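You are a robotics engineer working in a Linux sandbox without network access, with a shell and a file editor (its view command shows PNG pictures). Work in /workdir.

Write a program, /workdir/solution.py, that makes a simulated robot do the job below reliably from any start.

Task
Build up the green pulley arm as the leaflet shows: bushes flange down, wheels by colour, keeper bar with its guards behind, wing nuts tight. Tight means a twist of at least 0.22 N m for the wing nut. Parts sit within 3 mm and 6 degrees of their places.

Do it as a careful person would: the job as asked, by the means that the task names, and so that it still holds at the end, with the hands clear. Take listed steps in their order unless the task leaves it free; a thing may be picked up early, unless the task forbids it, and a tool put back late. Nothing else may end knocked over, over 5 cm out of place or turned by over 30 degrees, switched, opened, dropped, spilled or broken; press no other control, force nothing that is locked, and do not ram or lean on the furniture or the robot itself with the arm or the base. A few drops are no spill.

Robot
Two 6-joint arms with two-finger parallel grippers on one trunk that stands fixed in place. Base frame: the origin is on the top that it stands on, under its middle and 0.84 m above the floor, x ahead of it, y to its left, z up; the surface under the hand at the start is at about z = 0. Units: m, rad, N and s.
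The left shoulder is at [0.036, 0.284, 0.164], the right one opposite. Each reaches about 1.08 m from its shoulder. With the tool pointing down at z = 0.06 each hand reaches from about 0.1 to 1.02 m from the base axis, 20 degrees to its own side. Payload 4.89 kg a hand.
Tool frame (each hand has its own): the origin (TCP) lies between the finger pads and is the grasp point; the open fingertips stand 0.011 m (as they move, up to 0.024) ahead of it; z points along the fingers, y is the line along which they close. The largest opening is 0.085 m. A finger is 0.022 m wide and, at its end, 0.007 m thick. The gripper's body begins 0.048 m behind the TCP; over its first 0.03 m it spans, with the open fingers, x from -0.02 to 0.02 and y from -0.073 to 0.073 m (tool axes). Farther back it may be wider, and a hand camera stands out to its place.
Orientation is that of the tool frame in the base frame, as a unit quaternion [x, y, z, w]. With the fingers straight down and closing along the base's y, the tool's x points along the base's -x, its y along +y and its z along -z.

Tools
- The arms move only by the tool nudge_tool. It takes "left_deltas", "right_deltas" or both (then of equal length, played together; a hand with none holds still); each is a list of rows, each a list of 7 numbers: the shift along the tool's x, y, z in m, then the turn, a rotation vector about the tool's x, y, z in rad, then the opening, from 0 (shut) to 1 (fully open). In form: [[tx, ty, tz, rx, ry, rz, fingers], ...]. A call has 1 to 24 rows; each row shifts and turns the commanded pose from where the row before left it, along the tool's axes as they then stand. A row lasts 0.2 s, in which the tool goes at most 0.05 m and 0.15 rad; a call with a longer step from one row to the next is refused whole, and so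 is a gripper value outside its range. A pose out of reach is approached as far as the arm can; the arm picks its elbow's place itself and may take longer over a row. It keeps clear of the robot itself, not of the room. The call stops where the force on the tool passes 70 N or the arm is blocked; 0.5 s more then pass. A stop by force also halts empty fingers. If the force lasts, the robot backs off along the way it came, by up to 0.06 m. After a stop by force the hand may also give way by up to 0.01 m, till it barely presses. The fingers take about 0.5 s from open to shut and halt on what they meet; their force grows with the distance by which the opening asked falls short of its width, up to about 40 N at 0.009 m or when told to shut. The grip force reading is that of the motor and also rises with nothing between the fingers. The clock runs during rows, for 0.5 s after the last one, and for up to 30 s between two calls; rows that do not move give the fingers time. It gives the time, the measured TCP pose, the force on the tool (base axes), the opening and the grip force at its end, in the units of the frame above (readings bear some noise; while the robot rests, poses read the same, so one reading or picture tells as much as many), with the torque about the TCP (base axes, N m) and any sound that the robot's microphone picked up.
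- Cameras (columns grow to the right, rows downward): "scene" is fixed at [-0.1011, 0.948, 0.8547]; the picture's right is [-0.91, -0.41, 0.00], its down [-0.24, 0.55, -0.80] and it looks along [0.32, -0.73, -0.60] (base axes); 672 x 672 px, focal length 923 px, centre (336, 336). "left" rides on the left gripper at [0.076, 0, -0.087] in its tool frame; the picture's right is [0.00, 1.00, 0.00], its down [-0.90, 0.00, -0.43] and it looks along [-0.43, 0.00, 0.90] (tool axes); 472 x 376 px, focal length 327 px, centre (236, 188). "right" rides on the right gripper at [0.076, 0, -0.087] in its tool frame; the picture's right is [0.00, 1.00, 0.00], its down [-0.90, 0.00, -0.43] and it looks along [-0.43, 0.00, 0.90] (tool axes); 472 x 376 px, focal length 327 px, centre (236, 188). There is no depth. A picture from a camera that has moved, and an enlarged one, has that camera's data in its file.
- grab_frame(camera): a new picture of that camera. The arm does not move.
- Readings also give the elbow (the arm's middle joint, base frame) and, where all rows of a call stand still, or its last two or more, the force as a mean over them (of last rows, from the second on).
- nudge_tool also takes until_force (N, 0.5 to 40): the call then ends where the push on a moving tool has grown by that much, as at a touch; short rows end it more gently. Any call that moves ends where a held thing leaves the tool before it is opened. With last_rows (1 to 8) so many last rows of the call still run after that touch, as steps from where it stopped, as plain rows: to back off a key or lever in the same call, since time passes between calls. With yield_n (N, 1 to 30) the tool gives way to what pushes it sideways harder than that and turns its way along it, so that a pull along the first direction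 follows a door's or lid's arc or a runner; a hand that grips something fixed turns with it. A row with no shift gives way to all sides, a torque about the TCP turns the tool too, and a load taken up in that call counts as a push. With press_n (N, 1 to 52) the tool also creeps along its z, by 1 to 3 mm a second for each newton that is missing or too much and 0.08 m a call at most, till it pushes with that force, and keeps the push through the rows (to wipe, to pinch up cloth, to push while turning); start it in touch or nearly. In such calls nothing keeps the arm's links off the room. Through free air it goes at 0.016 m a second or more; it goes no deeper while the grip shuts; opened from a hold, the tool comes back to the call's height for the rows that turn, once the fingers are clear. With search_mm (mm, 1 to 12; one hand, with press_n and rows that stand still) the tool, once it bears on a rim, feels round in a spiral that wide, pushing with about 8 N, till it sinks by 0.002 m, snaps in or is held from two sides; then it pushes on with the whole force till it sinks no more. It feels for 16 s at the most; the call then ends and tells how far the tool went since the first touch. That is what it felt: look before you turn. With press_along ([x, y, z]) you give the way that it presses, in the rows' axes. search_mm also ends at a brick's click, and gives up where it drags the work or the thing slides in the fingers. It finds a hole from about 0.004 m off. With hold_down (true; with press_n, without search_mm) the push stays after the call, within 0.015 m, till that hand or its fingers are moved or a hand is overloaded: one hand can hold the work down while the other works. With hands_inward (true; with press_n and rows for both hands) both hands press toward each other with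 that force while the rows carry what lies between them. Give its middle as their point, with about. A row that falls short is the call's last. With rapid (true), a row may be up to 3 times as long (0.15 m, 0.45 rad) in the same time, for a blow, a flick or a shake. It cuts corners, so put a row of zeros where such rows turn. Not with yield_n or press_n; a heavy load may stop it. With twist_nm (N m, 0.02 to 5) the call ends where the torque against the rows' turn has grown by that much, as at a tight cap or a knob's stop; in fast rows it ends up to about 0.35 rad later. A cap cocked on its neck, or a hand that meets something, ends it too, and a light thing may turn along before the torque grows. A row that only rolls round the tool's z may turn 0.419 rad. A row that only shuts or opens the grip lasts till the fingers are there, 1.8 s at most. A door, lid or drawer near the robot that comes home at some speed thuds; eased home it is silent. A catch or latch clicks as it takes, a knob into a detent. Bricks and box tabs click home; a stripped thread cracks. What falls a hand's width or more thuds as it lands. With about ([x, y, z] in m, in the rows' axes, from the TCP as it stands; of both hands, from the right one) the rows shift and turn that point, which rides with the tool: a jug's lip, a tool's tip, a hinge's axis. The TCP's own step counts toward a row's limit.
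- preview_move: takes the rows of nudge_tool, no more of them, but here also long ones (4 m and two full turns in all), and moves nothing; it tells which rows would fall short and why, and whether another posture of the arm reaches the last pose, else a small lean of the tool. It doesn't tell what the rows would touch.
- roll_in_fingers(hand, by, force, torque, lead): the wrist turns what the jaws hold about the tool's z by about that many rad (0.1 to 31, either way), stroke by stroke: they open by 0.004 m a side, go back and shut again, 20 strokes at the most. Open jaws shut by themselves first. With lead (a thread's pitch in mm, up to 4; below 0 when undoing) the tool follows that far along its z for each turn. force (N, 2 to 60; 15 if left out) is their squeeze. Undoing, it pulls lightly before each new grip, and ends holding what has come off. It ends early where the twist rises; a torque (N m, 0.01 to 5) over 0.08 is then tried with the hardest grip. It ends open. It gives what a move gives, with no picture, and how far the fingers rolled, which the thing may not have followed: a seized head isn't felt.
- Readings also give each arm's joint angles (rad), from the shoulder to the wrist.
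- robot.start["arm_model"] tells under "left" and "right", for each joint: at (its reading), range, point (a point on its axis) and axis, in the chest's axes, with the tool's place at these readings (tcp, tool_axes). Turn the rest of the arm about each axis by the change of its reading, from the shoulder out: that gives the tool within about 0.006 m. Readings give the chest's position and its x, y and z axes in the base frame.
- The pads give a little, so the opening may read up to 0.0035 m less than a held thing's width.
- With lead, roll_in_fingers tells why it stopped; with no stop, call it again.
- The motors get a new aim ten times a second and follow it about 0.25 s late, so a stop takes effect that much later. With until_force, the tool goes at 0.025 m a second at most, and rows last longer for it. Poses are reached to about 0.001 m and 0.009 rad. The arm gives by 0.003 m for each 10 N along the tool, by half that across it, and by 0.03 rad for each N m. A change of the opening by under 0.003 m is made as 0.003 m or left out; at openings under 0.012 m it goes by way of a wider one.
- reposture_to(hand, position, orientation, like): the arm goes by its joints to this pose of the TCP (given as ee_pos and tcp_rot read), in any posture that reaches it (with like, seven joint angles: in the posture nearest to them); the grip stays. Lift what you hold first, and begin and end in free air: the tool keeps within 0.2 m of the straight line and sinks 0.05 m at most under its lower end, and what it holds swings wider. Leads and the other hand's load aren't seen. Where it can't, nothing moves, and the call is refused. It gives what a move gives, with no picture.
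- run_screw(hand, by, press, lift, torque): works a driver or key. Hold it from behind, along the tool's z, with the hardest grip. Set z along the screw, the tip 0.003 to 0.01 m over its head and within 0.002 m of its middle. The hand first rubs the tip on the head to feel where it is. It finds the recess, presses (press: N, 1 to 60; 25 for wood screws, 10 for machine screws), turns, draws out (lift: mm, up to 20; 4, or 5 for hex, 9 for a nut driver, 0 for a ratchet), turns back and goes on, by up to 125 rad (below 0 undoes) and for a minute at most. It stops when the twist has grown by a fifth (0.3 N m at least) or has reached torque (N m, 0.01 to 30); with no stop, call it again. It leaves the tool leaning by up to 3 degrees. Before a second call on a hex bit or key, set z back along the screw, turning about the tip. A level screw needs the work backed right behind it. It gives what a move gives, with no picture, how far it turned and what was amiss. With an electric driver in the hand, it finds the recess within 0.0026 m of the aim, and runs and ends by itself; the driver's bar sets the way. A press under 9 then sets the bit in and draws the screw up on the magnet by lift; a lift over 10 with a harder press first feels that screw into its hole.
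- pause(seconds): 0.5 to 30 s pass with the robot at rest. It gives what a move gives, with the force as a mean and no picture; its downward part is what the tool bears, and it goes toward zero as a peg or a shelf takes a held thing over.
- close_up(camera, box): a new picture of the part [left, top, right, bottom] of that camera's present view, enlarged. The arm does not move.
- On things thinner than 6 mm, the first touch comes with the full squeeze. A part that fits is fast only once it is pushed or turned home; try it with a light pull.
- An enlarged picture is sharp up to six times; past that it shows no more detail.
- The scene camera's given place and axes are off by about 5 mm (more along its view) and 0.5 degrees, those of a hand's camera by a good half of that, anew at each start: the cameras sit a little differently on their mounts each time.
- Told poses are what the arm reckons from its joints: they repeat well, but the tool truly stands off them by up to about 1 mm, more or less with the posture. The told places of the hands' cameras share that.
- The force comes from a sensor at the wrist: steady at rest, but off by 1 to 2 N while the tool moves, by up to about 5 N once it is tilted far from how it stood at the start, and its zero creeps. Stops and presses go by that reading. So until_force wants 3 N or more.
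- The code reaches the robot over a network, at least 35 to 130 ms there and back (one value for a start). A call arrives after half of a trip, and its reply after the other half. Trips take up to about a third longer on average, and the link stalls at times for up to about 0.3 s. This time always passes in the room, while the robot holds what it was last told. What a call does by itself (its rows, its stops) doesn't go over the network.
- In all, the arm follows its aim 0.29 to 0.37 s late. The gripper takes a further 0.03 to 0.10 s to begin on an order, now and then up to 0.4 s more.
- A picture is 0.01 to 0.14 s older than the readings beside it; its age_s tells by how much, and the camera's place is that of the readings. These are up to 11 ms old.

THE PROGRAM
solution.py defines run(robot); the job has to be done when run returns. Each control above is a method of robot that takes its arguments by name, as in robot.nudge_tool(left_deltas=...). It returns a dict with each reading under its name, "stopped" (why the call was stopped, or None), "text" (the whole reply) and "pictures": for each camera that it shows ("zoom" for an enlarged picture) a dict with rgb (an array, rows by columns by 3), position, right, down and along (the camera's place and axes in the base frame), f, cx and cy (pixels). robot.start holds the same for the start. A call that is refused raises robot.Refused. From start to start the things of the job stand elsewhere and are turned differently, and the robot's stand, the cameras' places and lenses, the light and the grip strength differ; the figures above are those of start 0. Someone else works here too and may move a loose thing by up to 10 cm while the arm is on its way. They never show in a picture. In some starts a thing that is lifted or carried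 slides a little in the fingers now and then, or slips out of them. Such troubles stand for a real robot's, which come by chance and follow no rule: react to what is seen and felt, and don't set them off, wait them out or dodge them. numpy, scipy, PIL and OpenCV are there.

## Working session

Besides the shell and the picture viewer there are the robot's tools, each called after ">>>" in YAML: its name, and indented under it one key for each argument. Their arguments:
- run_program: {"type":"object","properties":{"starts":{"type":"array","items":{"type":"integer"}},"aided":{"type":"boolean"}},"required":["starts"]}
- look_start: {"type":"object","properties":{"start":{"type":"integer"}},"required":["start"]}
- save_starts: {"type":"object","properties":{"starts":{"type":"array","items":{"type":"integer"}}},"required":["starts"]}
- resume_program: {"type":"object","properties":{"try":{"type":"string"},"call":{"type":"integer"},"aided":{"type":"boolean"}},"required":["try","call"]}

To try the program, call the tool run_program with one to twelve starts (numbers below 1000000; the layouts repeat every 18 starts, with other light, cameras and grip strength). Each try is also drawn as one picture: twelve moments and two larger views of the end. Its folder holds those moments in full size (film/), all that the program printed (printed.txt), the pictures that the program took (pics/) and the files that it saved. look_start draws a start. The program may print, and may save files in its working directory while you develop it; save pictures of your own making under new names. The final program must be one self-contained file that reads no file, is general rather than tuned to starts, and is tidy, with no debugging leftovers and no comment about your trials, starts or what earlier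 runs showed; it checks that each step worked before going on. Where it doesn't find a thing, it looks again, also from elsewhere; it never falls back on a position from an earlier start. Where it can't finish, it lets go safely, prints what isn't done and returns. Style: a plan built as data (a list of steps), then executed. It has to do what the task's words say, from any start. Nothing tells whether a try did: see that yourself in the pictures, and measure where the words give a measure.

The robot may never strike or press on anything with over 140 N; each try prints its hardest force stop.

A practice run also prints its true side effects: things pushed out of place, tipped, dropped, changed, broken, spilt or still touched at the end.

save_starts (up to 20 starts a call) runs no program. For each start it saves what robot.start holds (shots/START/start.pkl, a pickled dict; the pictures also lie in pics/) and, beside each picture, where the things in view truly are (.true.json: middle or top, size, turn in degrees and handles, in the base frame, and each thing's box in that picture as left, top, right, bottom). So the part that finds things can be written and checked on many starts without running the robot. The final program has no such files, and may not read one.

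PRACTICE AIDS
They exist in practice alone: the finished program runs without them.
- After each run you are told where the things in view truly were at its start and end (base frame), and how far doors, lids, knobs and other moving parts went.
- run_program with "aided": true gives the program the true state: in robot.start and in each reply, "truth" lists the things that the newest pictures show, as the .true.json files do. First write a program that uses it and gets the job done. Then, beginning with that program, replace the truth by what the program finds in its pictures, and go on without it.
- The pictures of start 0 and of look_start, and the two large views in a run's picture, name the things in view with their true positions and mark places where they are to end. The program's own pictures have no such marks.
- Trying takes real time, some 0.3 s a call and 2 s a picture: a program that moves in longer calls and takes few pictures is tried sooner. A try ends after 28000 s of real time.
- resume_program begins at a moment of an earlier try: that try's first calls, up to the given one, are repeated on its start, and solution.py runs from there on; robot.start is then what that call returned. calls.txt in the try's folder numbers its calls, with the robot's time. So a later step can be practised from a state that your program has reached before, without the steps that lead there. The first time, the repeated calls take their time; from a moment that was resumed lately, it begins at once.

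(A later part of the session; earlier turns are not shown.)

```bash
cd /workdir && cat src/d_find.py src/e_hand.py
```

```text
# ---------------------------------------------------------------- where parts may be, in a wide picture

LIKELY, SURE = 0.5, 0.68  # scores of a fit


def tints(rgb):
    """Redness, blueness and brightness, each as a logarithm."""
    logs = np.log(rgb + 12)
    return logs[..., 0] - logs[..., 1], logs[..., 2] - logs[..., :2].mean(-1), logs.mean(-1)


class TopView:
    """A wide picture redrawn as seen from straight above, on the level plane at height z."""

    CELL = 1.5 * MM

    def __init__(self, view, z, screens):
        self.view = view
        middle = view.on_level(view.size * [0.5, 0.4], z)
        xs, ys = np.mgrid[-0.28:0.28:self.CELL, -0.45:0.45:self.CELL]
        self.points = middle + np.dstack([xs, ys, np.zeros_like(xs)])
        self.uv = view.project(self.points)
        covered = hidden(self.points.reshape(-1, 3), view.camera.p, screens).reshape(xs.shape)
        self.valid = view.shows(self.points, 2) & ~covered
        self.red, self.blue, self.bright = tints(sample(view.rgb, self.uv))

    def blur(self, image, size):
        return cv2.GaussianBlur(np.asarray(image * self.valid, np.float32), (0, 0), size / self.CELL)

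    def contrast(self, image):
        """How the image differs from the surface round about."""
        filled = np.where(self.valid, image, np.median(image[self.valid]))
        coded = np.clip((filled - np.median(filled)) * 100 + 128, 0, 255).astype(np.uint8)
        return (coded.astype(np.float32) - cv2.medianBlur(coded, 61)) / 100

    def peaks(self, image, apart, count):
        image = np.where(self.valid, image, -1).astype(np.float32)
        window = np.ones((2 * round(apart / self.CELL) + 1,) * 2, np.uint8)
        rows, columns = np.nonzero((image == cv2.dilate(image, window)) & (image > 0.2 * image.max()))
        order = np.argsort(-image[rows, columns])[:count]
        return list(self.points[rows[order], columns[order]])

    def strips(self, mask, length):
        """The middles and headings of the patches of the mask that are about that long."""
        mask = cv2.morphologyEx((mask & self.valid).astype(np.uint8), cv2.MORPH_OPEN, np.ones((5, 5), np.uint8))
        count, labels = cv2.connectedComponents(mask)
        found = []
        for label in range(1, count):
            points = self.points[labels == label]
            if len(points) > 500:
                way = np.linalg.svd(points - points.mean(0), full_matrices=False)[2][0]
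                along = (points - points.mean(0)) @ way
                if 0.6 * length < np.ptp(along) < 1.4 * length:
                    found.append((points.mean(0) + way * (along.min() + along.max()) / 2, heading(way)))
        return found

    def small_things(self, tinted, count):
        """Spots with that tint and with edges running in all directions."""
        tensor = sample(self.view.tensor, self.uv)
        tensor = tensor / (tensor[..., 2:] + 4 * self.view.faint)
        a, b, total = (self.blur(tensor[..., k], 7 * MM) for k in range(3))
        tinted = np.clip(tinted, 0, 1)
        spot = np.maximum(self.blur(tinted, 6 * MM) - self.blur(tinted, 20 * MM), 0)
        return self.peaks((total - np.hypot(a, b)) * spot, 15 * MM, count)

    def bushes(self):
        return self.small_things((-self.contrast(self.blue) - 0.1) / 0.3 * (self.contrast(self.red) > -0.05), 12)

    def nuts(self):
        return self.small_things(self.contrast(self.blue) / 0.15 * (np.abs(self.red - 0.02) < 0.15), 24)

    def wheels(self):
        ring = np.vstack([circle(radius * MM, 0, count=32) for radius in (7.5, 12.7, 21.7, 28, 28)])
        tensor = sample(self.view.edge_field(0.6), self.uv)
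        middle = self.view.on_level(self.view.size * [0.5, 0.4], 0)
        directions = double_angle(self.view.normals(middle + ring, np.cross(UP, unit(ring))))
        kernels = np.zeros((2, 41, 41), np.float32)
        rows, columns = (ring[:, :2] / self.CELL + 20).round().astype(int).T
        for k in range(2):
            np.add.at(kernels[k], (rows, columns), directions[:, k])
        return self.peaks(sum(cv2.filter2D(tensor[..., k], -1, kernels[k]) for k in range(2)), 25 * MM, 8)


def recognise(view, kind, point, radius):
    """The part of that kind, standing or lying on the bench, within the radius of the point."""
    blur = max(0.6 * MM, 2 / view.scale(point))
    shifts = level_grid(radius, 1.5 * blur)
    floor = at_height(point, 3 * MM)
    best = fit(view, kind.model, [pose.shifted(floor) for pose in kind.standing], shifts,
               [0.01, 0.01, 0.002, 0, 0, 0.1], blur)
    if best.score < SURE:
        lying = fit(view, kind.model, [pose.shifted(floor) for pose in kind.lying], shifts,
                    [0.01, 0.01, 0.002, 0.1, 0.1, 0.1], blur, keep=6)
        best = max(best, lying, key=lambda found: found.score)
    if kind is not WHEELS and best.score > LIKELY and is_brass(view, kind.model, best.pose) != (kind is BUSHES):
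        return Fit(best.pose, 0.0)
    return best


def outline_mask(view, model, pose):
    mask = np.zeros(view.rgb.shape[:2], np.uint8)
    for corners in model.pieces:
        cv2.fillConvexPoly(mask, cv2.convexHull(view.project(pose.place(corners)).round().astype(np.int32)), 1)
    return mask


def is_brass(view, model, pose):
    blue = tints(view.rgb)[1]
    return np.median(blue[outline_mask(view, model, pose) > 0]) < min(np.median(blue), -0.35)


def clutter(view, model, pose, places):
    """For each set of points beside a part, how many sharp edges of other things the picture shows there."""
    energy = view.tensor[..., 2]
    edges = energy / (energy + 10 * view.faint + 0.03 ** 2)
    edges[cv2.dilate(outline_mask(view, model, pose), np.ones((9, 9), np.uint8)) > 0] = 0
    edges = cv2.GaussianBlur(edges ** 2, (0, 0), 3)
    return [float(sample(edges, view.project(points)[None]).mean()) for points in places]


def wheel_colour(view, pose):
    face = pose.place(np.vstack([circle(radius * MM, 16 * MM) for radius in (16, 19, 25)]))
    red, blue, _ = (np.median(tint) for tint in tints(sample(view.rgb, view.project(face)[None])))
    surroundings = np.median(tints(view.rgb[::4, ::4])[1])
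    if red > 0.35:
        return "red"
    if red < -0.11 and blue > 0.1:
        return "blue"
    return "yellow" if blue < min(0.6 * surroundings, -0.1) else "white"


def wheel_orders(rgb):
    """What each drawing of the finished arm in a picture shows: the wheels' colours from the wall plate on."""
    red, blue, bright = tints(cv2.GaussianBlur(rgb, (0, 0), 0.7))
    paper = bright >= np.percentile(bright, 70)
    red, blue, bright = (tint - np.median(tint[paper]) for tint in (red, blue, bright))
    inks = {"red": red > 0.55, "blue": (blue > 0.35) & (red < -0.12),
            "yellow": (blue < -0.55) & (red > -0.05) & (red < 0.35) & (bright > -1.0)}
    drawn = (bright < -0.6) | inks["yellow"]
    count, labels, boxes, _ = cv2.connectedComponentsWithStats(
        cv2.morphologyEx(drawn.astype(np.uint8), cv2.MORPH_CLOSE, np.ones((3, 3), np.uint8)))
    orders = []
    for label in range(1, count):
        left, top, width, height, area = boxes[label]
        cut_off = min(left, top) == 0 or left + width == rgb.shape[1] or top + height == rgb.shape[0]
        drawing = labels == label
        if cut_off or area < 500 or np.median(bright[drawing]) > -0.8:
            continue
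        if any((ink & drawing).sum() < 0.01 * area for ink in inks.values()):
            continue
        pixels = np.argwhere(drawing)
        along, across = (pixels @ np.linalg.svd(pixels - pixels.mean(0), full_matrices=False)[2].T).T
        along = (along - along.min()) / np.ptp(along)
        if np.ptp(across[along > 0.88]) > np.ptp(across[along < 0.12]):
            along = 1 - along
        stations = (np.array(STATIONS) + 215) / 365
        order = ["white"] * 4
        for colour, ink in inks.items():
            misses = np.abs(stations - np.median(along[ink[drawing]]))
            if misses.min() < 0.07:
                order[misses.argmin()] = colour
        if len(set(order)) == 4:
            orders.append(tuple(order))
    return orders


# ---------------------------------------------------------------- the hand

FULL_OPENING = 0.085
ROW_SHIFT, ROW_TURN, ROW_ROLL = 0.045, 0.14, 0.41  # the most that one row is to go
ROLL_RANGE = 2.95  # of the wrist's last joint, either way


class Setback(Exception):
    """Something did not go as meant; the step may be tried again."""


def fingertips(opening):
    """How far the fingertips stand ahead of the TCP."""
    return MM * np.interp(opening / MM, [0, 12, 25, 39, 56, 64, 85], [24.1, 24.5, 24, 22.7, 19.8, 17.9, 11.3])


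def pointing(yaw, lean=(0, 0, 0)):
    """The fingers down, turned by yaw about the vertical and then leant by a level rotation vector."""
    return turn(lean) @ rz(yaw) @ DOWN


def lean_and_yaw(R):
    axis = np.cross(-UP, R[:, 2])
    lean = unit(axis) * math.atan2(np.linalg.norm(axis), -R[2, 2])
    return lean, heading(-turn(lean).T @ R[:, 0])


class Hand:
    """One arm with its gripper and camera."""

    def __init__(self, robot, side):
        self.robot, self.side, self.reading = robot, side, robot.start
        self.shoulder = np.array([0.036, 0.284 if side == "left" else -0.284, 0.164])
        self.opening = min(self.width, FULL_OPENING)
        self.lens = np.zeros(7)
        first = View(robot.start["pictures"][side], self.lens)
        self.mount, self.f, self.size = self.pose.inverse() @ first.told, first.f, first.size

    def read(self, name):
        return np.array(self.reading[f"{self.side}_{name}"], float)

    @property
    def pose(self):
        return Pose(self.read("ee_pos"), Rotation.from_quat(self.read("tcp_rot")).as_matrix())

    @property
    def width(self):
        return float(self.read("width"))

    @property
    def roll(self):
        return float(self.read("joint angles")[6])

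    @property
    def tip_height(self):
        return self.pose.place([0, 0, fingertips(self.width)])[2]

    def bearing(self, point):
        """The yaw at which the wrist's last joint is mid-range, with the fingers down over the point."""
        return heading(point - self.shoulder)

    def row(self, shift=(0, 0, 0), rotation=(0, 0, 0)):
        return [float(value) for value in (*shift, *rotation, self.opening / FULL_OPENING)]

    def rows_to(self, target, pace=ROW_SHIFT):
        """Rows from the present pose to the target, turning the way that the wrist has room for."""
        ends = []
        for pose in (self.pose, target):
            lean, yaw = lean_and_yaw(pose.R)
            bearing = self.bearing(pose.p)
            ends.append(np.array([*pose.p, *lean, bearing + wrap(yaw - bearing)]))
        way = ends[1] - ends[0]
        count = math.ceil(max(np.linalg.norm(way[:3]) / pace, np.linalg.norm(way[3:]) / (0.9 * ROW_TURN), 1))
        poses = [Pose(state[:3], pointing(state[6], state[3:6])) for state in np.linspace(*ends, count + 1)]
        steps = [a.inverse() @ b for a, b in zip(poses, poses[1:])]
        return [self.row(step.p, turn_vector(step.R)) for step in steps]

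    def send(self, rows, **options):
        """Plays the rows, and returns why they were stopped, if they were."""
        for first in range(0, len(rows), 24):
            self.reading = self.robot.nudge_tool(**{f"{self.side}_deltas": rows[first:first + 24]}, **options)
            if self.reading["stopped"]:
                return self.reading["stopped"]
        return None

    def move(self, target, pace=ROW_SHIFT, rest=0):
        """A move through free air; rest: how many rows the hand then stands still for."""
        for _ in range(3):
            stop = self.send(self.rows_to(target, pace) + [self.row()] * rest)
            if not stop and np.linalg.norm(self.pose.p - target.p) < 0.02:
                return
            if stop and "left the tool" not in stop:
                break
        raise Setback(f"the {self.side} hand did not get through: {stop or 'out of reach'}")

    def rise(self, z, pace=ROW_SHIFT):
        if self.pose.p[2] < z - 5 * MM:
            self.move(Pose(at_height(self.pose.p, z), self.pose.R), pace)

    def align(self, target):
        """Comes down on the target in short steps, each of which takes out what the last one missed by."""
        for above in (5 * MM, 2.5 * MM, 0, 0, 0):
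            self.move(target.shifted(above * UP), rest=1)
            miss = self.pose.inverse() @ target
            if not above and np.linalg.norm(miss.p[:2]) < 0.35 * MM and np.linalg.norm(turn_vector(miss.R)) < 0.005:
                return

    def feel(self, shift, force, pace):
        """Shifts the hand until it meets that force, and tells whether it did."""
        stop = self.send(self.rows_to(self.pose.shifted(shift), pace), until_force=force)
        return bool(stop) and "left the tool" not in stop

    def set_jaws(self, opening):
        self.opening = opening
        self.send([self.row()])

    def roll_rows(self, angle, pace=ROW_ROLL):
        count = max(1, math.ceil(abs(angle) / pace))
        return [self.row(rotation=(0, 0, angle / count))] * count

    def mean_twist(self, count):
        """The torque about the vertical, as a mean of several readings."""
        total = 0.0
        for _ in range(count):
            self.reading = self.robot.pause(seconds=0.5)
            total += self.read("torque")[2]
        return total / count

    def fingers(self):
        """The fingers, as solids that hide what lies behind them."""
        half, ahead = self.width / 2, fingertips(self.width)
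        return [face_planes(self.pose.place(block((-0.0115, 0.0115), (side * half, side * (half + 0.02)),
                                                  (-0.05, ahead + 0.5 * MM)))) for side in (1, -1)]

    def look(self):
        return View(self.robot.grab_frame(camera=self.side)["pictures"][self.side], self.lens)

    def enlarge(self, centre, width):
        box = self.size * np.clip(width / self.size[0], 1 / 6, 1)
        corner = np.clip(centre - box / 2, 0, self.size - box)
        reply = self.robot.close_up(camera=self.side, box=[int(round(v)) for v in (*corner, *(corner + box))])
        return View(reply["pictures"]["zoom"], self.lens)

    def look_at(self, point, field):
        """An enlarged picture round the point, field metres wide there."""
        local = (self.pose @ self.mount @ Pose(self.lens[:3], turn(self.lens[3:6]))).inverse().place(point)
        return self.enlarge(self.size / 2 + self.f * local[:2] / local[2], self.f * field / local[2])
```

```bash
cd /workdir && cat src/f_job.py src/g_plan.py
```

```text
# ---------------------------------------------------------------- the job

TRAVEL = 0.125  # TCP height at which the fingers and their load clear the tray and the arm
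BESIDE = np.array([0.04, 0.0, 0.0])  # from a thing to the TCP, for a steep view of it past the fingers
SURVEYS = [(0.36, 0.02, 0.45), (0.30, 0.04, 0.45), (0.33, -0.12, 0.29), (0.33, 0.18, 0.29),
           (0.25, -0.12, 0.29), (0.25, 0.18, 0.29)]
TIGHT = 0.45  # N m, well over what is asked, as the torque readings are noisy
SET_DOWN_LEAN = 1.08  # of the tool, when it sets a fallen part upright


class Job:
    def __init__(self, robot):
        self.hand, self.other = Hand(robot, "left"), Hand(robot, "right")
        self.arm = None  # pose of the pulley arm: x from its wall plate to its free end
        self.studs = []  # the studs' tops
        self.colours = None  # of the wheels, from the wall plate on
        self.seen = []  # (kind, colour, point) of the loose parts
        self.clearings = []  # (kind, point) of the flat places from which parts were taken
        self.held = None  # (kind, the tool's pose when it took the part, the part's pose in the tool)

    # ---- getting about

    def travel(self, point, R=DOWN, z=TRAVEL, rest=2):
        self.hand.rise(min(z, TRAVEL))
        self.hand.move(Pose(at_height(point, z), R), rest=rest)

    def overview(self, place):
        if not self.held:
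            self.hand.opening = FULL_OPENING
        self.travel(place, pointing(0, (0, 0.22, 0)), place[2])
        view = self.hand.look()
        return view, TopView(view, 18 * MM, self.hand.fingers())

    def clear_hands(self):
        """Lifts both hands over everything on the bench and moves the right one out of the way."""
        self.other.rise(0.42)
        self.other.move(Pose(np.array([0.40, -0.55, 0.42]), DOWN))
        self.hand.rise(0.42)

    def withdraw(self):
        self.hand.rise(TRAVEL)
        self.hand.move(Pose(np.array([0.33, 0.1, 0.35]), DOWN))

    def let_go(self):
        """Puts back what the hand carries, or else opens it where it is, and lifts it."""
        hand, held, self.held = self.hand, self.held, None
        if held and hand.width > held[0].width / 2:
            kind, taken_at, _ = held
            self.travel(self.clearing(kind, taken_at.p), taken_at.R, rest=0)
            hand.feel(-UP * TRAVEL, 5, 2.5 * MM)
        if hand.opening == 0:
            hand.set_jaws(min(hand.width + 16 * MM, FULL_OPENING))
        hand.rise(TRAVEL)

    def clearing(self, kind, otherwise):
        """A flat place that has room for such a part, by preference to the left and near the robot."""
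        places = [point for former, point in self.clearings if former.width >= kind.width or kind is NUTS]
        return max(places, key=lambda point: point[1] - 2 * point[0], default=otherwise)

    # ---- finding things

    def find_strip(self, view, top, mask, model, length, middle, floor):
        """A long thing, by the patches of its colour; middle: where the patch's middle lies on the model."""
        best = Fit(None, 0.0)
        for centre, angle in top.strips(mask, length):
            attitudes = [rz(angle + flip + 0.015 * k) for flip in (0, math.pi) for k in range(-4, 5)]
            poses = [Pose(at_height(centre, floor) - R @ middle, R) for R in attitudes]
            found = fit(view, model, poses, level_grid(0.025, 1.5 * MM), [0.01, 0.01, 0.002, 0, 0, 0.05], 1.2 * MM,
                        keep=6)
            best = max(best, found, key=lambda one: one.score)
        return best

    def find_arm(self):
        for place in SURVEYS[1:] + SURVEYS[:1]:
            view, top = self.overview(place)
            found = self.find_strip(view, top, top.red < -0.2, ARM, 0.365, np.array([-0.0325, 0, 0]), 0)
            if found.score > LIKELY:
                self.arm = Pose(at_height(found.pose.p, 0), found.pose.R)
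                self.studs = [self.arm.place([x * MM, 0, STUD_TOP]) for x in STATIONS]
                return
        raise Setback("the pulley arm was not found")

    def on_a_stud(self, view, point):
        """Whether what a view shows at the point may be a stud, or a part that is on one."""
        return any(level_gap(view.on_level(view.project(point), z), stud) < 12 * MM
                   for stud in self.studs for z in (0.03, 0.045, 0.06))

    def survey(self, place, kind, count):
        """Notes the loose parts of a kind that show from a place, until count of them are noted."""
        view, top = self.overview(place)
        found = []
        for point in {"bush": top.bushes, "wheel": top.wheels, "wing nut": top.nuts}[kind.name]():
            if len(found) == count:
                break
            if self.on_a_stud(view, point) or any(level_gap(point, known) < 0.02 for _, _, known in found):
                continue
            close = self.hand.look_at(point, kind.field)
            part = recognise(close, kind, point, 14 * MM)
            if part.score > LIKELY:
                colour = wheel_colour(close, part.pose) if kind is WHEELS else None
                found.append((kind, colour, part.pose.place([0, 0, 0.01])))
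        self.seen = [note for note in self.seen if note[0] is not kind] + found

    def find_part(self, kind, colour, near, count):
        """A loose part's pose and the close view that shows it. count: how many of its kind are loose."""
        for place in [None] + SURVEYS:
            if place:
                self.survey(place, kind, count)
            notes = [note for note in self.seen if note[0] is kind and colour in (None, note[1])]
            for note in sorted(notes, key=lambda note: level_gap(note[2], near)):
                self.seen = [other for other in self.seen if other is not note]
                self.hand.opening = kind.opening
                self.travel(note[2] + BESIDE)
                view = self.hand.look_at(note[2], kind.field)
                part = recognise(view, kind, note[2], 18 * MM)
                if part.score > LIKELY and (colour is None or wheel_colour(view, part.pose) == colour):
                    return part.pose, view
        raise Setback(f"no loose {colour + ' ' if colour else ''}{kind.name} was found")

    def find_bar(self):
        for place in SURVEYS:
            view, top = self.overview(place)
            dark = (top.contrast(top.bright) < -0.35) & (np.abs(top.red) < 0.17) & (np.abs(top.blue) < 0.25)
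            found = self.find_strip(view, top, dark, BAR, 0.276, np.zeros(3), 21 * MM)
            if found.score > 0.4:
                self.hand.opening = BARS.opening
                self.travel(found.pose.p, pointing(heading(found.pose.R[:, 0])), 0.16)
                found = fit(self.hand.look(), BAR, [found.pose], level_grid(0.015, 1 * MM),
                            [0.01, 0.01, 0.01, 0.1, 0.03, 0.05], 0.8 * MM, self.hand.fingers())
                if found.score > LIKELY:
                    return found.pose
        raise Setback("the keeper bar was not found")

    def measure_stud(self, station):
        """Measures a stud's top from where the hand is. Tells whether it stands where it was thought to."""
        expected = self.studs[station]
        found = fit(self.hand.look_at(expected, 0.04), STUD_END, [Pose(expected, UPRIGHT)],
                    level_grid(6 * MM, 0.3 * MM), [0.01, 0.01, 0, 0, 0, 0], 0.25 * MM)
        if found.score > LIKELY:
            self.studs[station] = found.pose.p
        return found.score > LIKELY

    def measure_held(self):
        """The pose of the carried part in the tool's frame."""
        hand = self.hand
        kind, taken_at, expected = self.held
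        if abs(hand.width - kind.width) > 3 * MM:
            raise Setback(f"the {kind.name} is no longer in the fingers")
        tool, pivot = hand.pose, np.array([0, 0, 0.018])
        view = hand.look() if kind is BARS else hand.look_at((tool @ expected).place([0, 0, 0.01]), 0.7 * kind.field)
        best = Fit(None, 0.0)
        for angles, radius in (([0], 3 * MM), (np.arange(-8, 9) * 0.06, 10 * MM)):
            poses = [tool @ Pose(pivot - ry(angle) @ pivot, ry(angle)) @ expected for angle in angles]
            shifts = level_grid(radius, 0.6 * MM)[:, [0, 2, 1]] @ tool.R.T
            found = fit(view, kind.model, poses, shifts, [0.005] * 3 + [0.05] * 3, 0.4 * MM, hand.fingers(), keep=5)
            best = max(best, found, key=lambda one: one.score)
            if best.score > SURE:
                break
        if best.score < 0.4:
            raise Setback(f"the {kind.name} cannot be made out in the fingers")
        self.held = (kind, taken_at, tool.inverse() @ best.pose)
        return self.held[2]

    def seen_on_stud(self, kind, station):
        """Looks at a stud, and returns the pose of the part of that kind on it, or None."""
        stud = self.studs[station]
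        self.travel(stud + BESIDE)
        if kind is BARS:
            view, origin, attitudes = self.hand.look(), self.arm_middle().p, [self.arm_middle().R]
        else:
            view, origin = self.hand.look_at(at_height(stud, kind.seat + 0.012), 0.7 * kind.field), stud
            attitudes = [pose.R for pose in kind.standing]
        heights = np.arange(kind.seat - 2 * MM, STUD_TOP + 2 * MM, 0.8 * MM)
        shifts = np.vstack([level_grid(1.2 * MM, 0.6 * MM) + UP * (z - kind.seat) for z in heights])
        screens = self.hand.fingers() + [face_planes(circle(4 * MM, 0) .repeat(2, 0) + at_height(top, 0)
                                                     + np.tile([[0, 0, 0], [0, 0, STUD_TOP]], (24, 1)))
                                         for top in self.studs]
        found = fit(view, kind.model, [Pose(at_height(origin, kind.seat), R) for R in attitudes], shifts,
                    [0.003] * 3 + [0.03] * 3, 0.4 * MM, screens)
        return found.pose if found.score > LIKELY else None

    def arm_middle(self):
        """The middle of the row of studs, and its direction, as last measured."""
        return Pose(np.mean(self.studs, axis=0), rz(heading(self.studs[-1] - self.studs[0])))

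    # ---- preparing

    def calibrate(self):
        """Finds how the camera sits on its mount, from several views of one wheel."""
        hand = self.hand
        wheel, _ = self.find_part(WHEELS, None, self.arm.p, 4)
        top = wheel.place([0, 0, 16 * MM])
        hand.opening = FULL_OPENING
        views = []
        for offset, yaw, lean in (((0.03, 0.05, 0.13), 0, 0), ((0, 0, 0.07), 1.5, 0), ((0, 0, 0.07), 0, 0.3),
                                  ((0, 0, 0.07), -1.5, 0), ((0, 0, 0.07), 0, -0.45), ((0, -0.04, 0.19), 0, 0)):
            hand.move(Pose(top + ry(lean) @ offset, pointing(yaw, (0, lean, 0))), rest=2)
            views.append(hand.look_at(top, 0.095))
        lens, centre, ring = hand.lens, wheel.p, circle(0.025, 16 * MM)

        def misses(values):
            for view in views:
                view.correct(values[:7])
            return np.concatenate([((view.project(ring + values[7:]) - uv) / view.scale(centre)).ravel()
                                   for view, uv in zip(views, seen)])

        usual = np.array([0.003] * 3 + [0.006] * 3 + [0.004])
        for radius in (12 * MM, 2 * MM):
            fits = [fit(view, WHEEL, [Pose(centre, UPRIGHT)], level_grid(radius, 0.6 * MM), [0.01] * 3 + [0] * 3,
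                        0.6 * MM) for view in views]
            seen = [view.project(ring + found.pose.p) for view, found in zip(views, fits)]
            values = least_squares(lambda x: np.r_[misses(x) / (0.4 * MM), x[:7] / usual], np.r_[lens, centre],
                                   x_scale=MM).x
            worst = np.abs(misses(values)).max()
            lens, centre = values[:7], values[7:]
        if worst > 0.8 * MM or min(found.score for found in fits) < LIKELY:
            raise Setback("the views of the wheel do not agree")
        hand.lens = lens
        self.seen.append((WHEELS, wheel_colour(views[0], Pose(centre, UPRIGHT)), top))

    def read_leaflet(self):
        hand, readings = self.hand, []
        for ahead, aside, lean in ((0.13, -0.1, -0.55), (0.1, 0.0, -0.6), (0.1, -0.2, -0.6), (0.13, -0.1, -0.3)):
            hand.move(Pose(at_height(self.arm.p + [ahead, aside, 0], 0.34), pointing(0, (0, lean, 0))), rest=1)
            for across, width in ((0.5, 1), (0.3, 0.55), (0.6, 0.55)):
                readings += wheel_orders(hand.enlarge(hand.size * [across, 0.3], hand.size[0] * width).rgb)
            order = max(readings, key=readings.count, default=None)
            if readings.count(order) >= max(2, 0.75 * len(readings)):
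                self.colours = order
                return
        raise Setback("the order of the wheels could not be read from the leaflet")

    # ---- taking parts

    def grip_yaw(self, kind, part, view):
        """The yaw at which to take a standing part: along a nut's wings, else where the fingers have most room."""
        if kind is NUTS:
            return wrap(heading(part.R[:, 0]) + 0.5, math.pi) - 0.5
        gap = np.linspace(kind.width / 2 + 2 * MM, kind.opening / 2 + 12 * MM, 9)
        footprint = np.array([(x, side * y, z) for x in np.linspace(-0.013, 0.013, 14) for y in gap
                              for side in (1, -1) for z in (2 * MM, 17 * MM)])
        yaws = np.arange(-7, 5) * math.pi / 12
        crowding = clutter(view, kind.model, part, [part.p + footprint @ rz(yaw).T for yaw in yaws])
        return yaws[np.argmin(np.array(crowding) + 0.003 * np.abs(yaws) + self.blocked(part.p, yaws))]

    def blocked(self, point, yaws):
        return 0

    def take(self, kind, part, yaw):
        """Grips a standing part from above and lifts it."""
        hand = self.hand
        ahead = UP * (kind.tips + fingertips(kind.width))
        self.travel(part.p, pointing(yaw), rest=0)
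        hand.move(Pose(at_height(part.p, max(part.p[2] + 0.06, 0.075)), pointing(yaw)), rest=2)
        view = hand.look() if kind is BARS else hand.look_at(part.place([0, 0, 0.01]), 0.7 * kind.field)
        again = fit(view, kind.model, [part], level_grid(5 * MM, 0.6 * MM), [0.005, 0.005, 0.001, 0, 0, 0.05],
                    0.5 * MM, hand.fingers())
        if again.score < LIKELY:
            raise Setback(f"the {kind.name} is no longer where it was")
        part = again.pose
        grip = Pose(part.p + ahead, pointing(yaw))
        hand.move(grip.shifted(UP * 0.028), rest=1)
        if hand.feel(grip.p - hand.pose.p, 5, 4 * MM) and hand.pose.p[2] > grip.p[2] + 2 * MM:
            raise Setback(f"the fingers met something on their way down to the {kind.name}")
        hand.set_jaws(0)
        if abs(hand.width - kind.width) > 2 * MM:
            raise Setback(f"the fingers did not close on the {kind.name}")
        in_tool = hand.pose.inverse() @ part
        self.held = (kind, hand.pose, Pose(in_tool.p * [1, 0, 1], in_tool.R))
        if kind in (BUSHES, WHEELS):
            self.clearings.append((kind, part.p))
        hand.move(hand.pose.shifted(UP * 0.02), pace=0.01)

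    def stand_up(self, kind, part):
        """Takes a fallen part across its axis, swings it nearly upright and sets it down on a flat place."""
        hand = self.hand
        axis, centre = part.R[:, 2], part.place([0, 0, kind.lying_grip])
        across = unit(np.cross(axis, UP))
        if kind is NUTS:
            across = unit(across + part.R[:, 0] * np.sign(part.R[:, 0] @ across))
        lean, yaw = lean_and_yaw(np.column_stack([axis, across, np.cross(axis, across)]))
        bearing = hand.bearing(centre)
        R = pointing(bearing + np.clip(wrap(yaw - bearing), -ROLL_RANGE, ROLL_RANGE), lean)
        hand.opening = kind.lying_width + 6 * MM
        self.travel(centre, R, rest=0)
        grip = Pose(centre - R[:, 2] * (fingertips(hand.opening) - 5 * MM), R)
        hand.align(grip.shifted(UP * (kind.lying_width / 2 + 8 * MM)))
        if hand.feel(UP * (grip.p[2] - 6 * MM - hand.pose.p[2]), 4, 1.5 * MM):
            hand.move(hand.pose.shifted(UP * 1.2 * MM))
        hand.set_jaws(0)
        if abs(hand.width - kind.lying_width) > 3 * MM:
            self.seen.append((kind, None, centre))
            raise Setback(f"the fingers did not close across the fallen {kind.name}")
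        self.held = (kind, hand.pose, None)
        hand.move(hand.pose.shifted(UP * 0.02), pace=0.01)
        place = self.clearing(kind, centre)
        self.travel(place, pointing(-math.pi / 2), rest=0)
        R = pointing(-math.pi / 2, (SET_DOWN_LEAN, 0, 0))
        hand.move(Pose(at_height(place, 0.09) - R[:, 2] * 0.02, R))
        hand.move(hand.pose.shifted(-UP * 0.04), rest=2)
        hand.feel(-UP * 0.05, 4, 1.2 * MM)
        self.held = None
        hand.set_jaws(kind.lying_width + 10 * MM)
        hand.move(hand.pose.shifted(UP * 0.04), pace=0.01)
        hand.rise(TRAVEL)
        self.seen.append((kind, None, at_height(place, 0.014)))
        return place

    def fetch(self, kind, station):
        if kind is BARS:
            bar = self.find_bar()
            return self.take(kind, bar, wrap(heading(bar.R[:, 0]) + math.pi / 2, math.pi) - math.pi / 2)
        colour, near = self.colours[station] if kind is WHEELS else None, self.studs[station]
        for _ in range(3):
            part, view = self.find_part(kind, colour, near, 4 - station)
            if part.tilt < 0.5:
                return self.take(kind, part, self.grip_yaw(kind, part, view))
            near = self.stand_up(kind, part)
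        raise Setback(f"the {kind.name} does not stay upright")

    # ---- fitting parts

    def hold_over(self, kind, station, yaw=None):
        """Brings the carried part in line with its stud or studs, just over their tops."""
        hand = self.hand
        for last in (False, True):
            if kind is BARS:
                row = self.arm_middle()
                tool = row.R @ self.held[2].R.T
                self.travel(self.studs[station] + row.R @ [0, 0.035, 0] + tool[:, 0] * -0.05,
                            pointing(lean_and_yaw(tool)[1]))
            else:
                self.travel(self.studs[station] + BESIDE)
            before = self.studs[station]
            if self.measure_stud(station):
                break
            if last:
                raise Setback("the stud was not found")
            self.find_arm()
        held = self.measure_held()
        if kind is BARS:
            target = row.shifted(self.studs[station] - before)
        else:
            swing = np.cross((DOWN @ held.R)[:, 2], UP)
            R = turn(unit(swing) * math.asin(np.linalg.norm(swing))) @ DOWN @ held.R
            target = Pose(self.studs[station], rz(yaw or 0) @ R)
        tool = target.shifted(UP * 3 * MM) @ held.inverse()
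        hand.move(Pose(at_height(tool.p, TRAVEL), tool.R))
        hand.align(tool)
        return held

    def slide_on(self, kind, station):
        """Lowers the carried part over its stud as far as it goes lightly, and lets go of it."""
        hand = self.hand
        for _ in range(3):
            held = self.hold_over(kind, station)
            hand.feel(-UP * 9 * MM, 5, 1.2 * MM)
            if (hand.pose @ held).p[2] < STUD_TOP - 3.5 * MM:
                hand.feel(UP * (kind.seat - 3 * MM - (hand.pose @ held).p[2]), 8, 2 * MM)
                self.held = None
                hand.set_jaws(kind.opening)
                hand.rise(TRAVEL)
                return
        raise Setback(f"the {kind.name} does not go over the stud")

    def press_home(self, kind, station):
        """Presses a part down with the fingertips, to either side of the stud."""
        hand = self.hand
        middle = self.arm_middle()
        place = middle.p if kind is BARS else self.studs[station]
        R = pointing(heading(middle.R[:, 0]) + math.pi / 2)
        hand.opening = kind.press_gap
        self.travel(place, R, rest=1)
        hand.align(Pose(at_height(place, STUD_TOP + 8 * MM + fingertips(kind.press_gap)), R))
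        face = kind.seat + kind.press_face
        hand.feel(UP * (face - 2 * MM - hand.tip_height), 5, 2.5 * MM)
        for force in (25, 50):
            hand.send([hand.row()] * 8, press_n=force)
            if hand.tip_height < face + 0.3 * MM:
                break
        hand.move(hand.pose.shifted(UP * 0.035))

    def fit_part(self, kind, station):
        """Sees to it that the part is on its stud and home."""
        part = self.seen_on_stud(kind, station) if self.begun else None
        self.begun = True
        if part is None:
            self.fetch(kind, station)
            self.slide_on(kind, station)
            part = self.seen_on_stud(kind, station)
        if part is not None and (kind is WHEELS or part.p[2] > kind.seat + 1.8 * MM):
            self.press_home(kind, station)
            part = self.seen_on_stud(kind, station)
        if part is None or part.p[2] > kind.seat + 1.8 * MM:
            raise Setback(f"the {kind.name} is not home")

    def start_thread(self, station):
        """Sets the carried nut on its stud and turns it until a light pull shows that the thread has taken."""
        hand = self.hand
        for _ in range(3):
            held = self.hold_over(NUTS, station, hand.bearing(self.studs[station]) + 2.6)
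            if not hand.feel(-UP * 7 * MM, 4, 1 * MM):
                continue
            step = hand.row(rotation=hand.pose.R.T @ -UP * ROW_TURN)
            hand.send([step] * int((hand.roll + 1.7) / ROW_TURN), press_n=5, about=[float(v) for v in held.p])
            if hand.feel(UP * 7 * MM, 8, 0.8 * MM):
                self.held = None
                hand.set_jaws(0.05)
                return lean_and_yaw(hand.pose.R)[1]
        raise Setback("the wing nut's thread does not take")

    def wind_tight(self):
        """Turns the gripped nut on in small steps; tells whether it got tight before the wrist ran out of room."""
        hand = self.hand
        twist = 0.0
        while hand.roll > -ROLL_RANGE + 0.05:
            hand.send(hand.roll_rows(min(np.clip(TIGHT - twist, 0.08, 0.2), hand.roll + ROLL_RANGE), 0.07))
            twist = hand.mean_twist(2) - self.rest_twist
            if twist > TIGHT - 0.05:
                twist = hand.mean_twist(5) - self.rest_twist
                if twist > TIGHT - 0.05:
                    return True
        return False

    def screw_down(self, station, wings):
        """Runs a started nut down in half turns and tightens it. wings: the heading of its wings."""
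        hand, stud = self.hand, self.studs[station]
        bearing = hand.bearing(stud)
        hand.opening = 0.05
        grip = Pose(at_height(stud, NUTS.seat + 3.5 * MM + fingertips(NUTS.width)),
                    pointing(bearing + 0.2 + wrap(wings - bearing - 0.2, math.pi)))
        if level_gap(hand.pose.p, stud) > 5 * MM:
            self.travel(stud, grip.R, rest=0)
        hand.align(grip)
        self.rest_twist = hand.mean_twist(1)
        for _ in range(20):
            hand.set_jaws(0)
            if abs(hand.width - NUTS.width) > 2.5 * MM:
                raise Setback("the fingers did not close on the wing nut's hub")
            if hand.send(hand.roll_rows(hand.roll + 1.6), twist_nm=0.12) and self.wind_tight():
                hand.set_jaws(0.05)
                return hand.rise(TRAVEL)
            hand.opening = 0.05
            hand.send([hand.row()] + hand.roll_rows(-math.pi))
        raise Setback("the wing nut does not get tight")

    def fit_nut(self, station):
        nut = self.seen_on_stud(NUTS, station) if self.begun else None
        self.begun = True
        if nut is None:
            self.fetch(NUTS, station)
            self.screw_down(station, self.start_thread(station))
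        else:
            self.screw_down(station, heading(nut.R[:, 0]))
        nut = self.seen_on_stud(NUTS, station)
        if nut is None or nut.p[2] > NUTS.seat + 2.5 * MM:
            raise Setback("the wing nut is not down on the bar")


# ---------------------------------------------------------------- the plan

ATTEMPTS = 6
STUDS = range(len(STATIONS))
PLAN = [
    ("lift the hands clear", Job.clear_hands, ()),
    ("find the pulley arm", Job.find_arm, ()),
    ("read the wheels' order from the leaflet", Job.read_leaflet, ()),
    ("calibrate the camera", Job.calibrate, ()),
    ("measure the pulley arm", Job.find_arm, ()),
    *[(f"fit the bush on stud {i + 1}", Job.fit_part, (BUSHES, i)) for i in STUDS],
    *[(f"fit the wheel on stud {i + 1}", Job.fit_part, (WHEELS, i)) for i in STUDS],
    ("fit the keeper bar", Job.fit_part, (BARS, 1)),
    *[(f"screw the wing nut tight on stud {i + 1}", Job.fit_nut, (i,)) for i in STUDS],
    ("take the hand away", Job.withdraw, ()),
]


def run(robot):
    job = Job(robot)
    for index, (name, action, arguments) in enumerate(PLAN):
        job.begun = False
        for attempt in range(ATTEMPTS):
            try:
                action(job, *arguments)
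                break
            except (Setback, robot.Refused) as trouble:
                print(f"{name}: {trouble}")
                job.let_go()
        else:
            job.withdraw()
            print("Not done:", "; ".join(step[0] for step in PLAN[index:]))
            return
    print("The pulley arm is built up.")
```

```bash
cd /workdir && cat dev/hooks.py dev/x1.py dev/t.py dev/show.py; ls runs | tail -30
```

```text
# ================= development hooks =================
import pickle as _pk, traceback as _tb, time as _tm
np.set_printoptions(suppress=True, linewidth=250, precision=1)
_log = open('log.txt', 'w', buffering=1); _fits = []; _S = {'n': 0, 't': 0, 'truth': None}
def _w(*a): print(f"{_S['t']:6.1f} #{_S['n']}", *a, file=_log)
_NAMES = {id(v): k for k, v in list(globals().items()) if isinstance(v, Model)}
class _Robot:
    def __init__(s, r): s._r = r; s.start = r.start; s.Refused = r.Refused
    def __getattr__(s, name):
        def call(**kw):
            out = getattr(s._r, name)(**kw); _S['n'] += 1; _S['t'] = out.get('time_s', _S['t'])
            if out.get('truth'): _S['truth'] = out['truth']
            for p in out.get('pictures', {}).values(): p['n'] = _S['n']
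            if 'left_ee_pos' in out and 'right_deltas' not in kw:
                R = Rotation.from_quat(out['left_tcp_rot']).as_matrix(); lean, yaw = lean_and_yaw(R)
                import inspect
                who = [f.function for f in inspect.stack()[1:7] if f.function not in ('send', 'run', '_run')][:3]
                snd = [l for l in out['text'].split('\n') if any(k in l for k in ('sound', 'heard', 'thud', 'crack', 'click'))]
                _w('/'.join(who), {k: v for k, v in kw.items() if k not in ('left_deltas', 'about', 'seconds')} or '', 'p', np.array(out['left_ee_pos']) * 1000,
                   f"ln {np.degrees(lean[:2])} yw {math.degrees(yaw):.1f} j {out['left_joint angles'][6]:.2f} F", out['left_contact_force'], 'Tz', out['left_torque'][2], f"w {out['left_width']*1000:.1f}", (out['stopped'] or '')[:75], *snd)
            return out
        return call
_vi = View.__init__
def _vinit(s, picture, lens): _vi(s, picture, lens); s.n = picture.get('n', 0); s.lens = lens
View.__init__ = _vinit
_fit = fit
def fit(view, model, poses, shifts, freedom, blur=0.5 * MM, screens=(), keep=3):
    import inspect
    f = _fit(view, model, poses, shifts, freedom, blur, screens, keep)
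    who = '/'.join(x.function for x in inspect.stack()[1:3])
    _fits.append((view.n, _NAMES[id(model)], f.pose.p, f.pose.R, f.score, view.lens, list(screens), who))
    _w('  FIT', who, _NAMES[id(model)], f'{f.score:.2f}', f.pose.p * 1000, f'tilt {math.degrees(f.pose.tilt):.1f} hd {math.degrees(heading(f.pose.R[:, 0])):.1f}')
    return f
def _wrapm(name):
    f = getattr(Job, name)
    def g(s, *a, **k):
        r = f(s, *a, **k)
        if name == 'measure_held': _w('  HELD', r.p * 1000, np.degrees(turn_vector(r.R @ DOWN))[:2] if 0 else np.degrees(r.R[:2, 2]))
        if name == 'grip_yaw': _w('  YAW', round(math.degrees(r)))
        return r
    setattr(Job, name, g)
for _n in ('measure_held', 'grip_yaw'): _wrapm(_n)
_print = print
def print(*a, **k):
    if 'file' not in k: _w('!!', *a); a = (f"[{_S['t']:.0f}s #{_S['n']}]", *a)
    _print(*a, **k)
def _step(name, action):
    def g(job, *a):
        _w('== STEP', name); _S['job'] = job; action(job, *a)
        if action is Job.calibrate: _w('LENS', job.hand.lens * 1000)
        if action is Job.read_leaflet: _w('COLOURS', job.colours)
    return g
PLAN = [(n, _step(n, a), r) for n, a, r in PLAN]
_run = run
def run(robot):
    t0 = _tm.process_time()
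    try: _run(_Robot(robot))
    except Exception: _tb.print_exc(); _tb.print_exc(file=_log)
    _pk.dump(_fits, open('fits.pkl', 'wb')); _print('time', _S['t'], 'cpu', round(_tm.process_time() - t0))
PLAN = PLAN[:7] + PLAN[-1:]
import sys, pickle, glob, time
for _f in sorted(glob.glob('/workdir/src/[a-z]_*.py')): exec(compile(open(_f).read(), _f, 'exec'))
from PIL import Image, ImageDraw
np.set_printoptions(suppress=True, linewidth=200, precision=3)
I0 = np.zeros(7)
CAL = pickle.load(open('/workdir/dev/cal.pkl','rb'))
S12 = [0,2,4,5,7,8,11,12,13,14,15,16]
def L(run, n): return pickle.load(open(f'/workdir/runs/{run}/{n}.pkl', 'rb'))
def tru(d, name): return [t for t in d['truth'] if name in t['name']]
def draw(view, items=(), text='', k=1, screens=()):
    im = Image.fromarray(view.rgb.astype(np.uint8)); im = im.resize((im.width*k, im.height*k), Image.BICUBIC); D = ImageDraw.Draw(im)
    for model, pose in items:
        for u, v in view.project(model.edges(pose, view.camera.p, screens)[0]) * k:
            D.rectangle([u-.5, v-.5, u+.5, v+.5], fill=(255, 0, 255))
    D.text((3, 3), text, fill=(0, 255, 255), stroke_width=1, stroke_fill=(0,0,0)); return im
def sheet(ims, cols, name='a', scale=1):
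    ims = [im.resize((int(im.width*scale), int(im.height*scale)), Image.LANCZOS) if scale != 1 else im for im in ims]
    w, h = max(i.width for i in ims), max(i.height for i in ims)
    W = Image.new('RGB', (w*cols, h*((len(ims)+cols-1)//cols)))
    for i, im in enumerate(ims): W.paste(im, (i%cols*w, i//cols*h))
    W.save(f'/workdir/view/{name}.png')
import json, os
def pic(run, n):
    f=glob.glob(f'/workdir/runs/{run}/pics/{n+1:03d}_*.png')[0]
    j=json.load(open(f[:-4]+'.json')); j['rgb']=np.array(Image.open(f).convert('RGB')); return j
def fits(run): return pickle.load(open(f'/workdir/runs/{run}/fits.pkl','rb'))
exec(open('/workdir/dev/t.py').read())
# show.py cols run:n,n,n run:n ...
ims=[]
for a in sys.argv[2:]:
    run,ns=a.split(':'); run=os.path.basename(glob.glob(f'/workdir/runs/{run.split("_")[0]}_start{run.split("_")[1]}')[0]); F=fits(run)
    for n in map(int,ns.split(',')):
        fs=[f for f in F if f[0]==n]
        if not fs: ims.append(draw(View(pic(run,n),I0),[],f'{run} #{n}')); continue
        f=max(fs,key=lambda f:f[4])
        ims.append(draw(View(pic(run,n),f[5]),[(globals()[f[1]],Pose(f[2],f[3]))],f'{run} #{n} {f[7]} {f[4]:.2f}',screens=f[6]))
sheet(ims,int(sys.argv[1]))
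002_start1
003_start1
004_start1
005_start1
006_start1
007_start1
008_start1
009_start1
010_start1
011_start1
012_start0
012_start11
012_start12
012_start13
012_start14
012_start15
012_start16
012_start2
012_start4
012_start5
012_start7
012_start8
014_start13
014_start16
014_start7
```

```bash
cd /workdir && grep -n "find_strip\|find_arm" runs/014_start*/log.txt | cut -c1-200; sed -n 1,45p runs/014_start16/log.txt | cut -c1-220; ls runs/014_start16 runs/014_start16/pics | head -40
```

```text
runs/014_start13/log.txt:5:   6.8 #5   FIT find_strip/find_arm ARM 0.81 [179.9 -27.7  -0.8] tilt 0.0 hd -90.0
runs/014_start13/log.txt:38:  36.8 #31   FIT find_strip/find_arm ARM 0.81 [181.5 -27.1  -1. ] tilt 0.0 hd -90.0
runs/014_start16/log.txt:5:   7.1 #5   FIT find_strip/find_arm ARM 0.54 [235.9  58.2  -0.5] tilt 0.0 hd -90.1
runs/014_start16/log.txt:47:  45.7 #35   FIT find_strip/find_arm ARM 0.55 [231.1  53.2  -0.1] tilt 0.0 hd -89.9
runs/014_start16/log.txt:68:  65.9 #55   FIT find_strip/find_arm ARM 0.53 [230.7  53.5  -0.4] tilt 0.0 hd -90.0
runs/014_start16/log.txt:94: 100.5 #78   FIT find_strip/find_arm ARM 0.55 [230.8  53.4  -0.7] tilt 0.0 hd -90.0
runs/014_start16/log.txt:120: 136.0 #101   FIT find_strip/find_arm ARM 0.54 [231.1  53.4  -0.8] tilt 0.0 hd -90.0
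runs/014_start16/log.txt:146: 169.8 #124   FIT find_strip/find_arm ARM 0.53 [231.2  53.4  -1. ] tilt 0.0 hd -89.9
runs/014_start7/log.txt:5:   7.9 #5   FIT find_strip/find_arm ARM 0.79 [233.1 -26.9   1.8] tilt 0.0 hd -90.1
runs/014_start7/log.txt:47:  40.7 #35   FIT find_strip/find_arm ARM 0.79 [233.6 -27.4  -0.6] tilt 0.0 hd -90.0
   0.0 #0 == STEP lift the hands clear
   4.7 #3 move/rise/clear_hands  p [536.  166.6 419.6] ln [ 0. -0.] yw 0.0 j 0.24 F [0.2, -0.2, -0.7] Tz -0.02 w 85.1 
   4.7 #3 == STEP find the pulley arm
   7.1 #4 move/travel/overview  p [299.2  40.6 450.4] ln [-0.2 12.6] yw -0.1 j 0.62 F [1.2, -0.3, -1.2] Tz -0.01 w 85.1 
   7.1 #5   FIT find_strip/find_arm ARM 0.54 [235.9  58.2  -0.5] tilt 0.0 hd -90.1
   7.1 #5 == STEP read the wheels' order from the leaflet
   9.9 #6 move/read_leaflet/g  p [366.4 -42.  339.8] ln [  0.3 -31.4] yw 0.2 j 0.85 F [1.0, 0.6, 0.3] Tz 0.0 w 85.1 
   9.9 #9 COLOURS ('red', 'yellow', 'white', 'blue')
   9.9 #9 == STEP calibrate the camera
  12.8 #10 move/travel/overview  p [359.8  20.1 450.3] ln [ 0.  12.6] yw -0.1 j 0.58 F [0.7, -0.2, -0.2] Tz -0.03 w 85.1 
  12.8 #12   FIT recognise/survey WHEEL 0.92 [434.4 156.7   6.7] tilt 0.0 hd 0.0
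  12.8 #13   FIT recognise/survey WHEEL 0.90 [434.5 239.    7.1] tilt 0.0 hd -0.3
  12.8 #14   FIT recognise/survey WHEEL 0.60 [ 422.9 -224.9    4.2] tilt 0.0 hd -1.3
  12.8 #14   FIT recognise/survey WHEEL 0.19 [ 426.8 -231.    30.8] tilt 88.8 hd 10.0
  12.8 #15   FIT recognise/survey WHEEL 0.89 [ 434.1 -135.9    4.5] tilt 0.0 hd 0.7
  16.8 #16 move/travel/find_part  p [475.3 157.2 125.5] ln [0.2 0.1] yw -0.2 j 0.29 F [1.2, -0.5, 0.1] Tz 0.03 w 68.4 
  16.8 #17   FIT recognise/find_part WHEEL 0.98 [431.1 153.8   6.6] tilt 0.0 hd 0.1
  18.9 #18 move/calibrate/g  p [461.4 165.4 139.1] ln [0.1 0.2] yw -0.7 j 0.27 F [0.7, 0.2, 0.1] Tz -0.02 w 85.1 stopped in row 3 (left hand): the arm was blocked (forearm on something out
  18.9 #18 !! calibrate the camera: the left hand did not get through: stopped in row 3 (left hand): the arm was blocked (forearm on something outside); the commanded pose is now the measured one
  18.9 #18 == STEP calibrate the camera
  20.8 #19 move/travel/find_part  p [458.5 172.4 135.8] ln [0.1 0.3] yw -1.0 j 0.25 F [0.1, 0.4, 0.0] Tz 0.01 w 68.4 stopped in row 3 (left hand): the arm was blocked (forearm on something out
  20.8 #19 !! calibrate the camera: the left hand did not get through: stopped in row 3 (left hand): the arm was blocked (forearm on something outside); the commanded pose is now the measured one
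  20.8 #19 == STEP calibrate the camera
  23.3 #20 move/travel/find_part  p [ 474.1 -136.3  125.3] ln [-0.   0.3] yw 0.1 j 0.74 F [0.2, 0.3, -0.2] Tz 0.0 w 68.4 
  23.3 #21   FIT recognise/find_part WHEEL 0.97 [ 431.1 -138.3    6.5] tilt 0.0 hd 0.5
  25.1 #22 move/calibrate/g  p [460.9 -88.1 152.7] ln [-0.1 -0.3] yw 0.0 j 0.70 F [0.7, 0.2, -0.4] Tz -0.01 w 85.1 
  28.7 #24 move/calibrate/g  p [ 432.  -137.7   92.2] ln [0.1 0.1] yw 85.7 j 2.28 F [0.9, -0.1, 0.1] Tz 0.01 w 85.1 
  32.6 #26 move/calibrate/g  p [ 450.8 -138.6   89.8] ln [ 0.1 17. ] yw 0.2 j 0.68 F [0.1, -0.1, -0.5] Tz -0.02 w 85.1 
  36.5 #28 move/calibrate/g  p [ 431.8 -138.2   91.9] ln [-0.3  0.2] yw -86.0 j -0.72 F [1.3, 0.5, 0.4] Tz 0.01 w 85.1 
  40.4 #30 move/calibrate/g  p [ 400.3 -138.3   86.1] ln [ -0.1 -25.8] yw 0.1 j 0.90 F [0.8, 0.2, 0.4] Tz 0.01 w 85.1 
  42.5 #32 move/calibrate/g  p [ 430.6 -178.2  212.5] ln [0.3 0.1] yw 0.0 j 0.83 F [1.2, 0.0, 0.2] Tz -0.03 w 85.1 
  42.5 #33   FIT calibrate/g WHEEL 0.93 [ 431.3 -137.8    5.9] tilt 0.0 hd 0.0
  42.5 #33   FIT calibrate/g WHEEL 0.90 [ 427.2 -139.1    6.7] tilt 0.0 hd 0.0
  42.5 #33   FIT calibrate/g WHEEL 0.97 [ 431.6 -138.     6.7] tilt 0.0 hd 0.0
  42.5 #33   FIT calibrate/g WHEEL 0.89 [ 432.1 -141.7    6.3] tilt 0.0 hd 0.0
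  42.5 #33   FIT calibrate/g WHEEL 0.65 [ 429.5 -138.3    6.7] tilt 0.0 hd 0.0
  42.5 #33   FIT calibrate/g WHEEL 0.89 [ 431.9 -137.2    6.9] tilt 0.0 hd 0.0
  42.5 #33   FIT calibrate/g WHEEL 0.92 [ 429.5 -140.6    3.4] tilt 0.0 hd 0.0
  42.5 #33   FIT calibrate/g WHEEL 0.92 [ 429.5 -140.5    3.3] tilt 0.0 hd 0.0
  42.5 #33   FIT calibrate/g WHEEL 0.97 [ 429.5 -140.4    4. ] tilt 0.0 hd 0.0
  42.5 #33   FIT calibrate/g WHEEL 0.91 [ 429.6 -140.8    2.9] tilt 0.0 hd 0.0
  42.5 #33   FIT calibrate/g WHEEL 0.65 [ 430.1 -140.8    3. ] tilt 0.0 hd 0.0
  42.5 #33   FIT calibrate/g WHEEL 0.91 [ 429.7 -140.5    3.2] tilt 0.0 hd 0.0
  42.5 #33 LENS [-1.2 -0.8  2.   9.3 -6.6 -3.6  1.7]
  42.5 #33 == STEP measure the pulley arm
runs/014_start16:
calls.txt
film
film.png
fits.pkl
log.txt
pics
printed.txt
solution.py

runs/014_start16/pics:
000_left.json
000_left.png
000_right.json
000_right.png
000_scene.json
000_scene.png
006_left.json
006_left.png
008_zoom.json
008_zoom.png
009_zoom.json
009_zoom.png
010_zoom.json
010_zoom.png
013_left.json
013_left.png
014_zoom.json
014_zoom.png
015_zoom.json
015_zoom.png
016_zoom.json
016_zoom.png
017_zoom.json
017_zoom.png
019_zoom.json
019_zoom.png
024_zoom.json
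024_zoom.png
027_zoom.json
```

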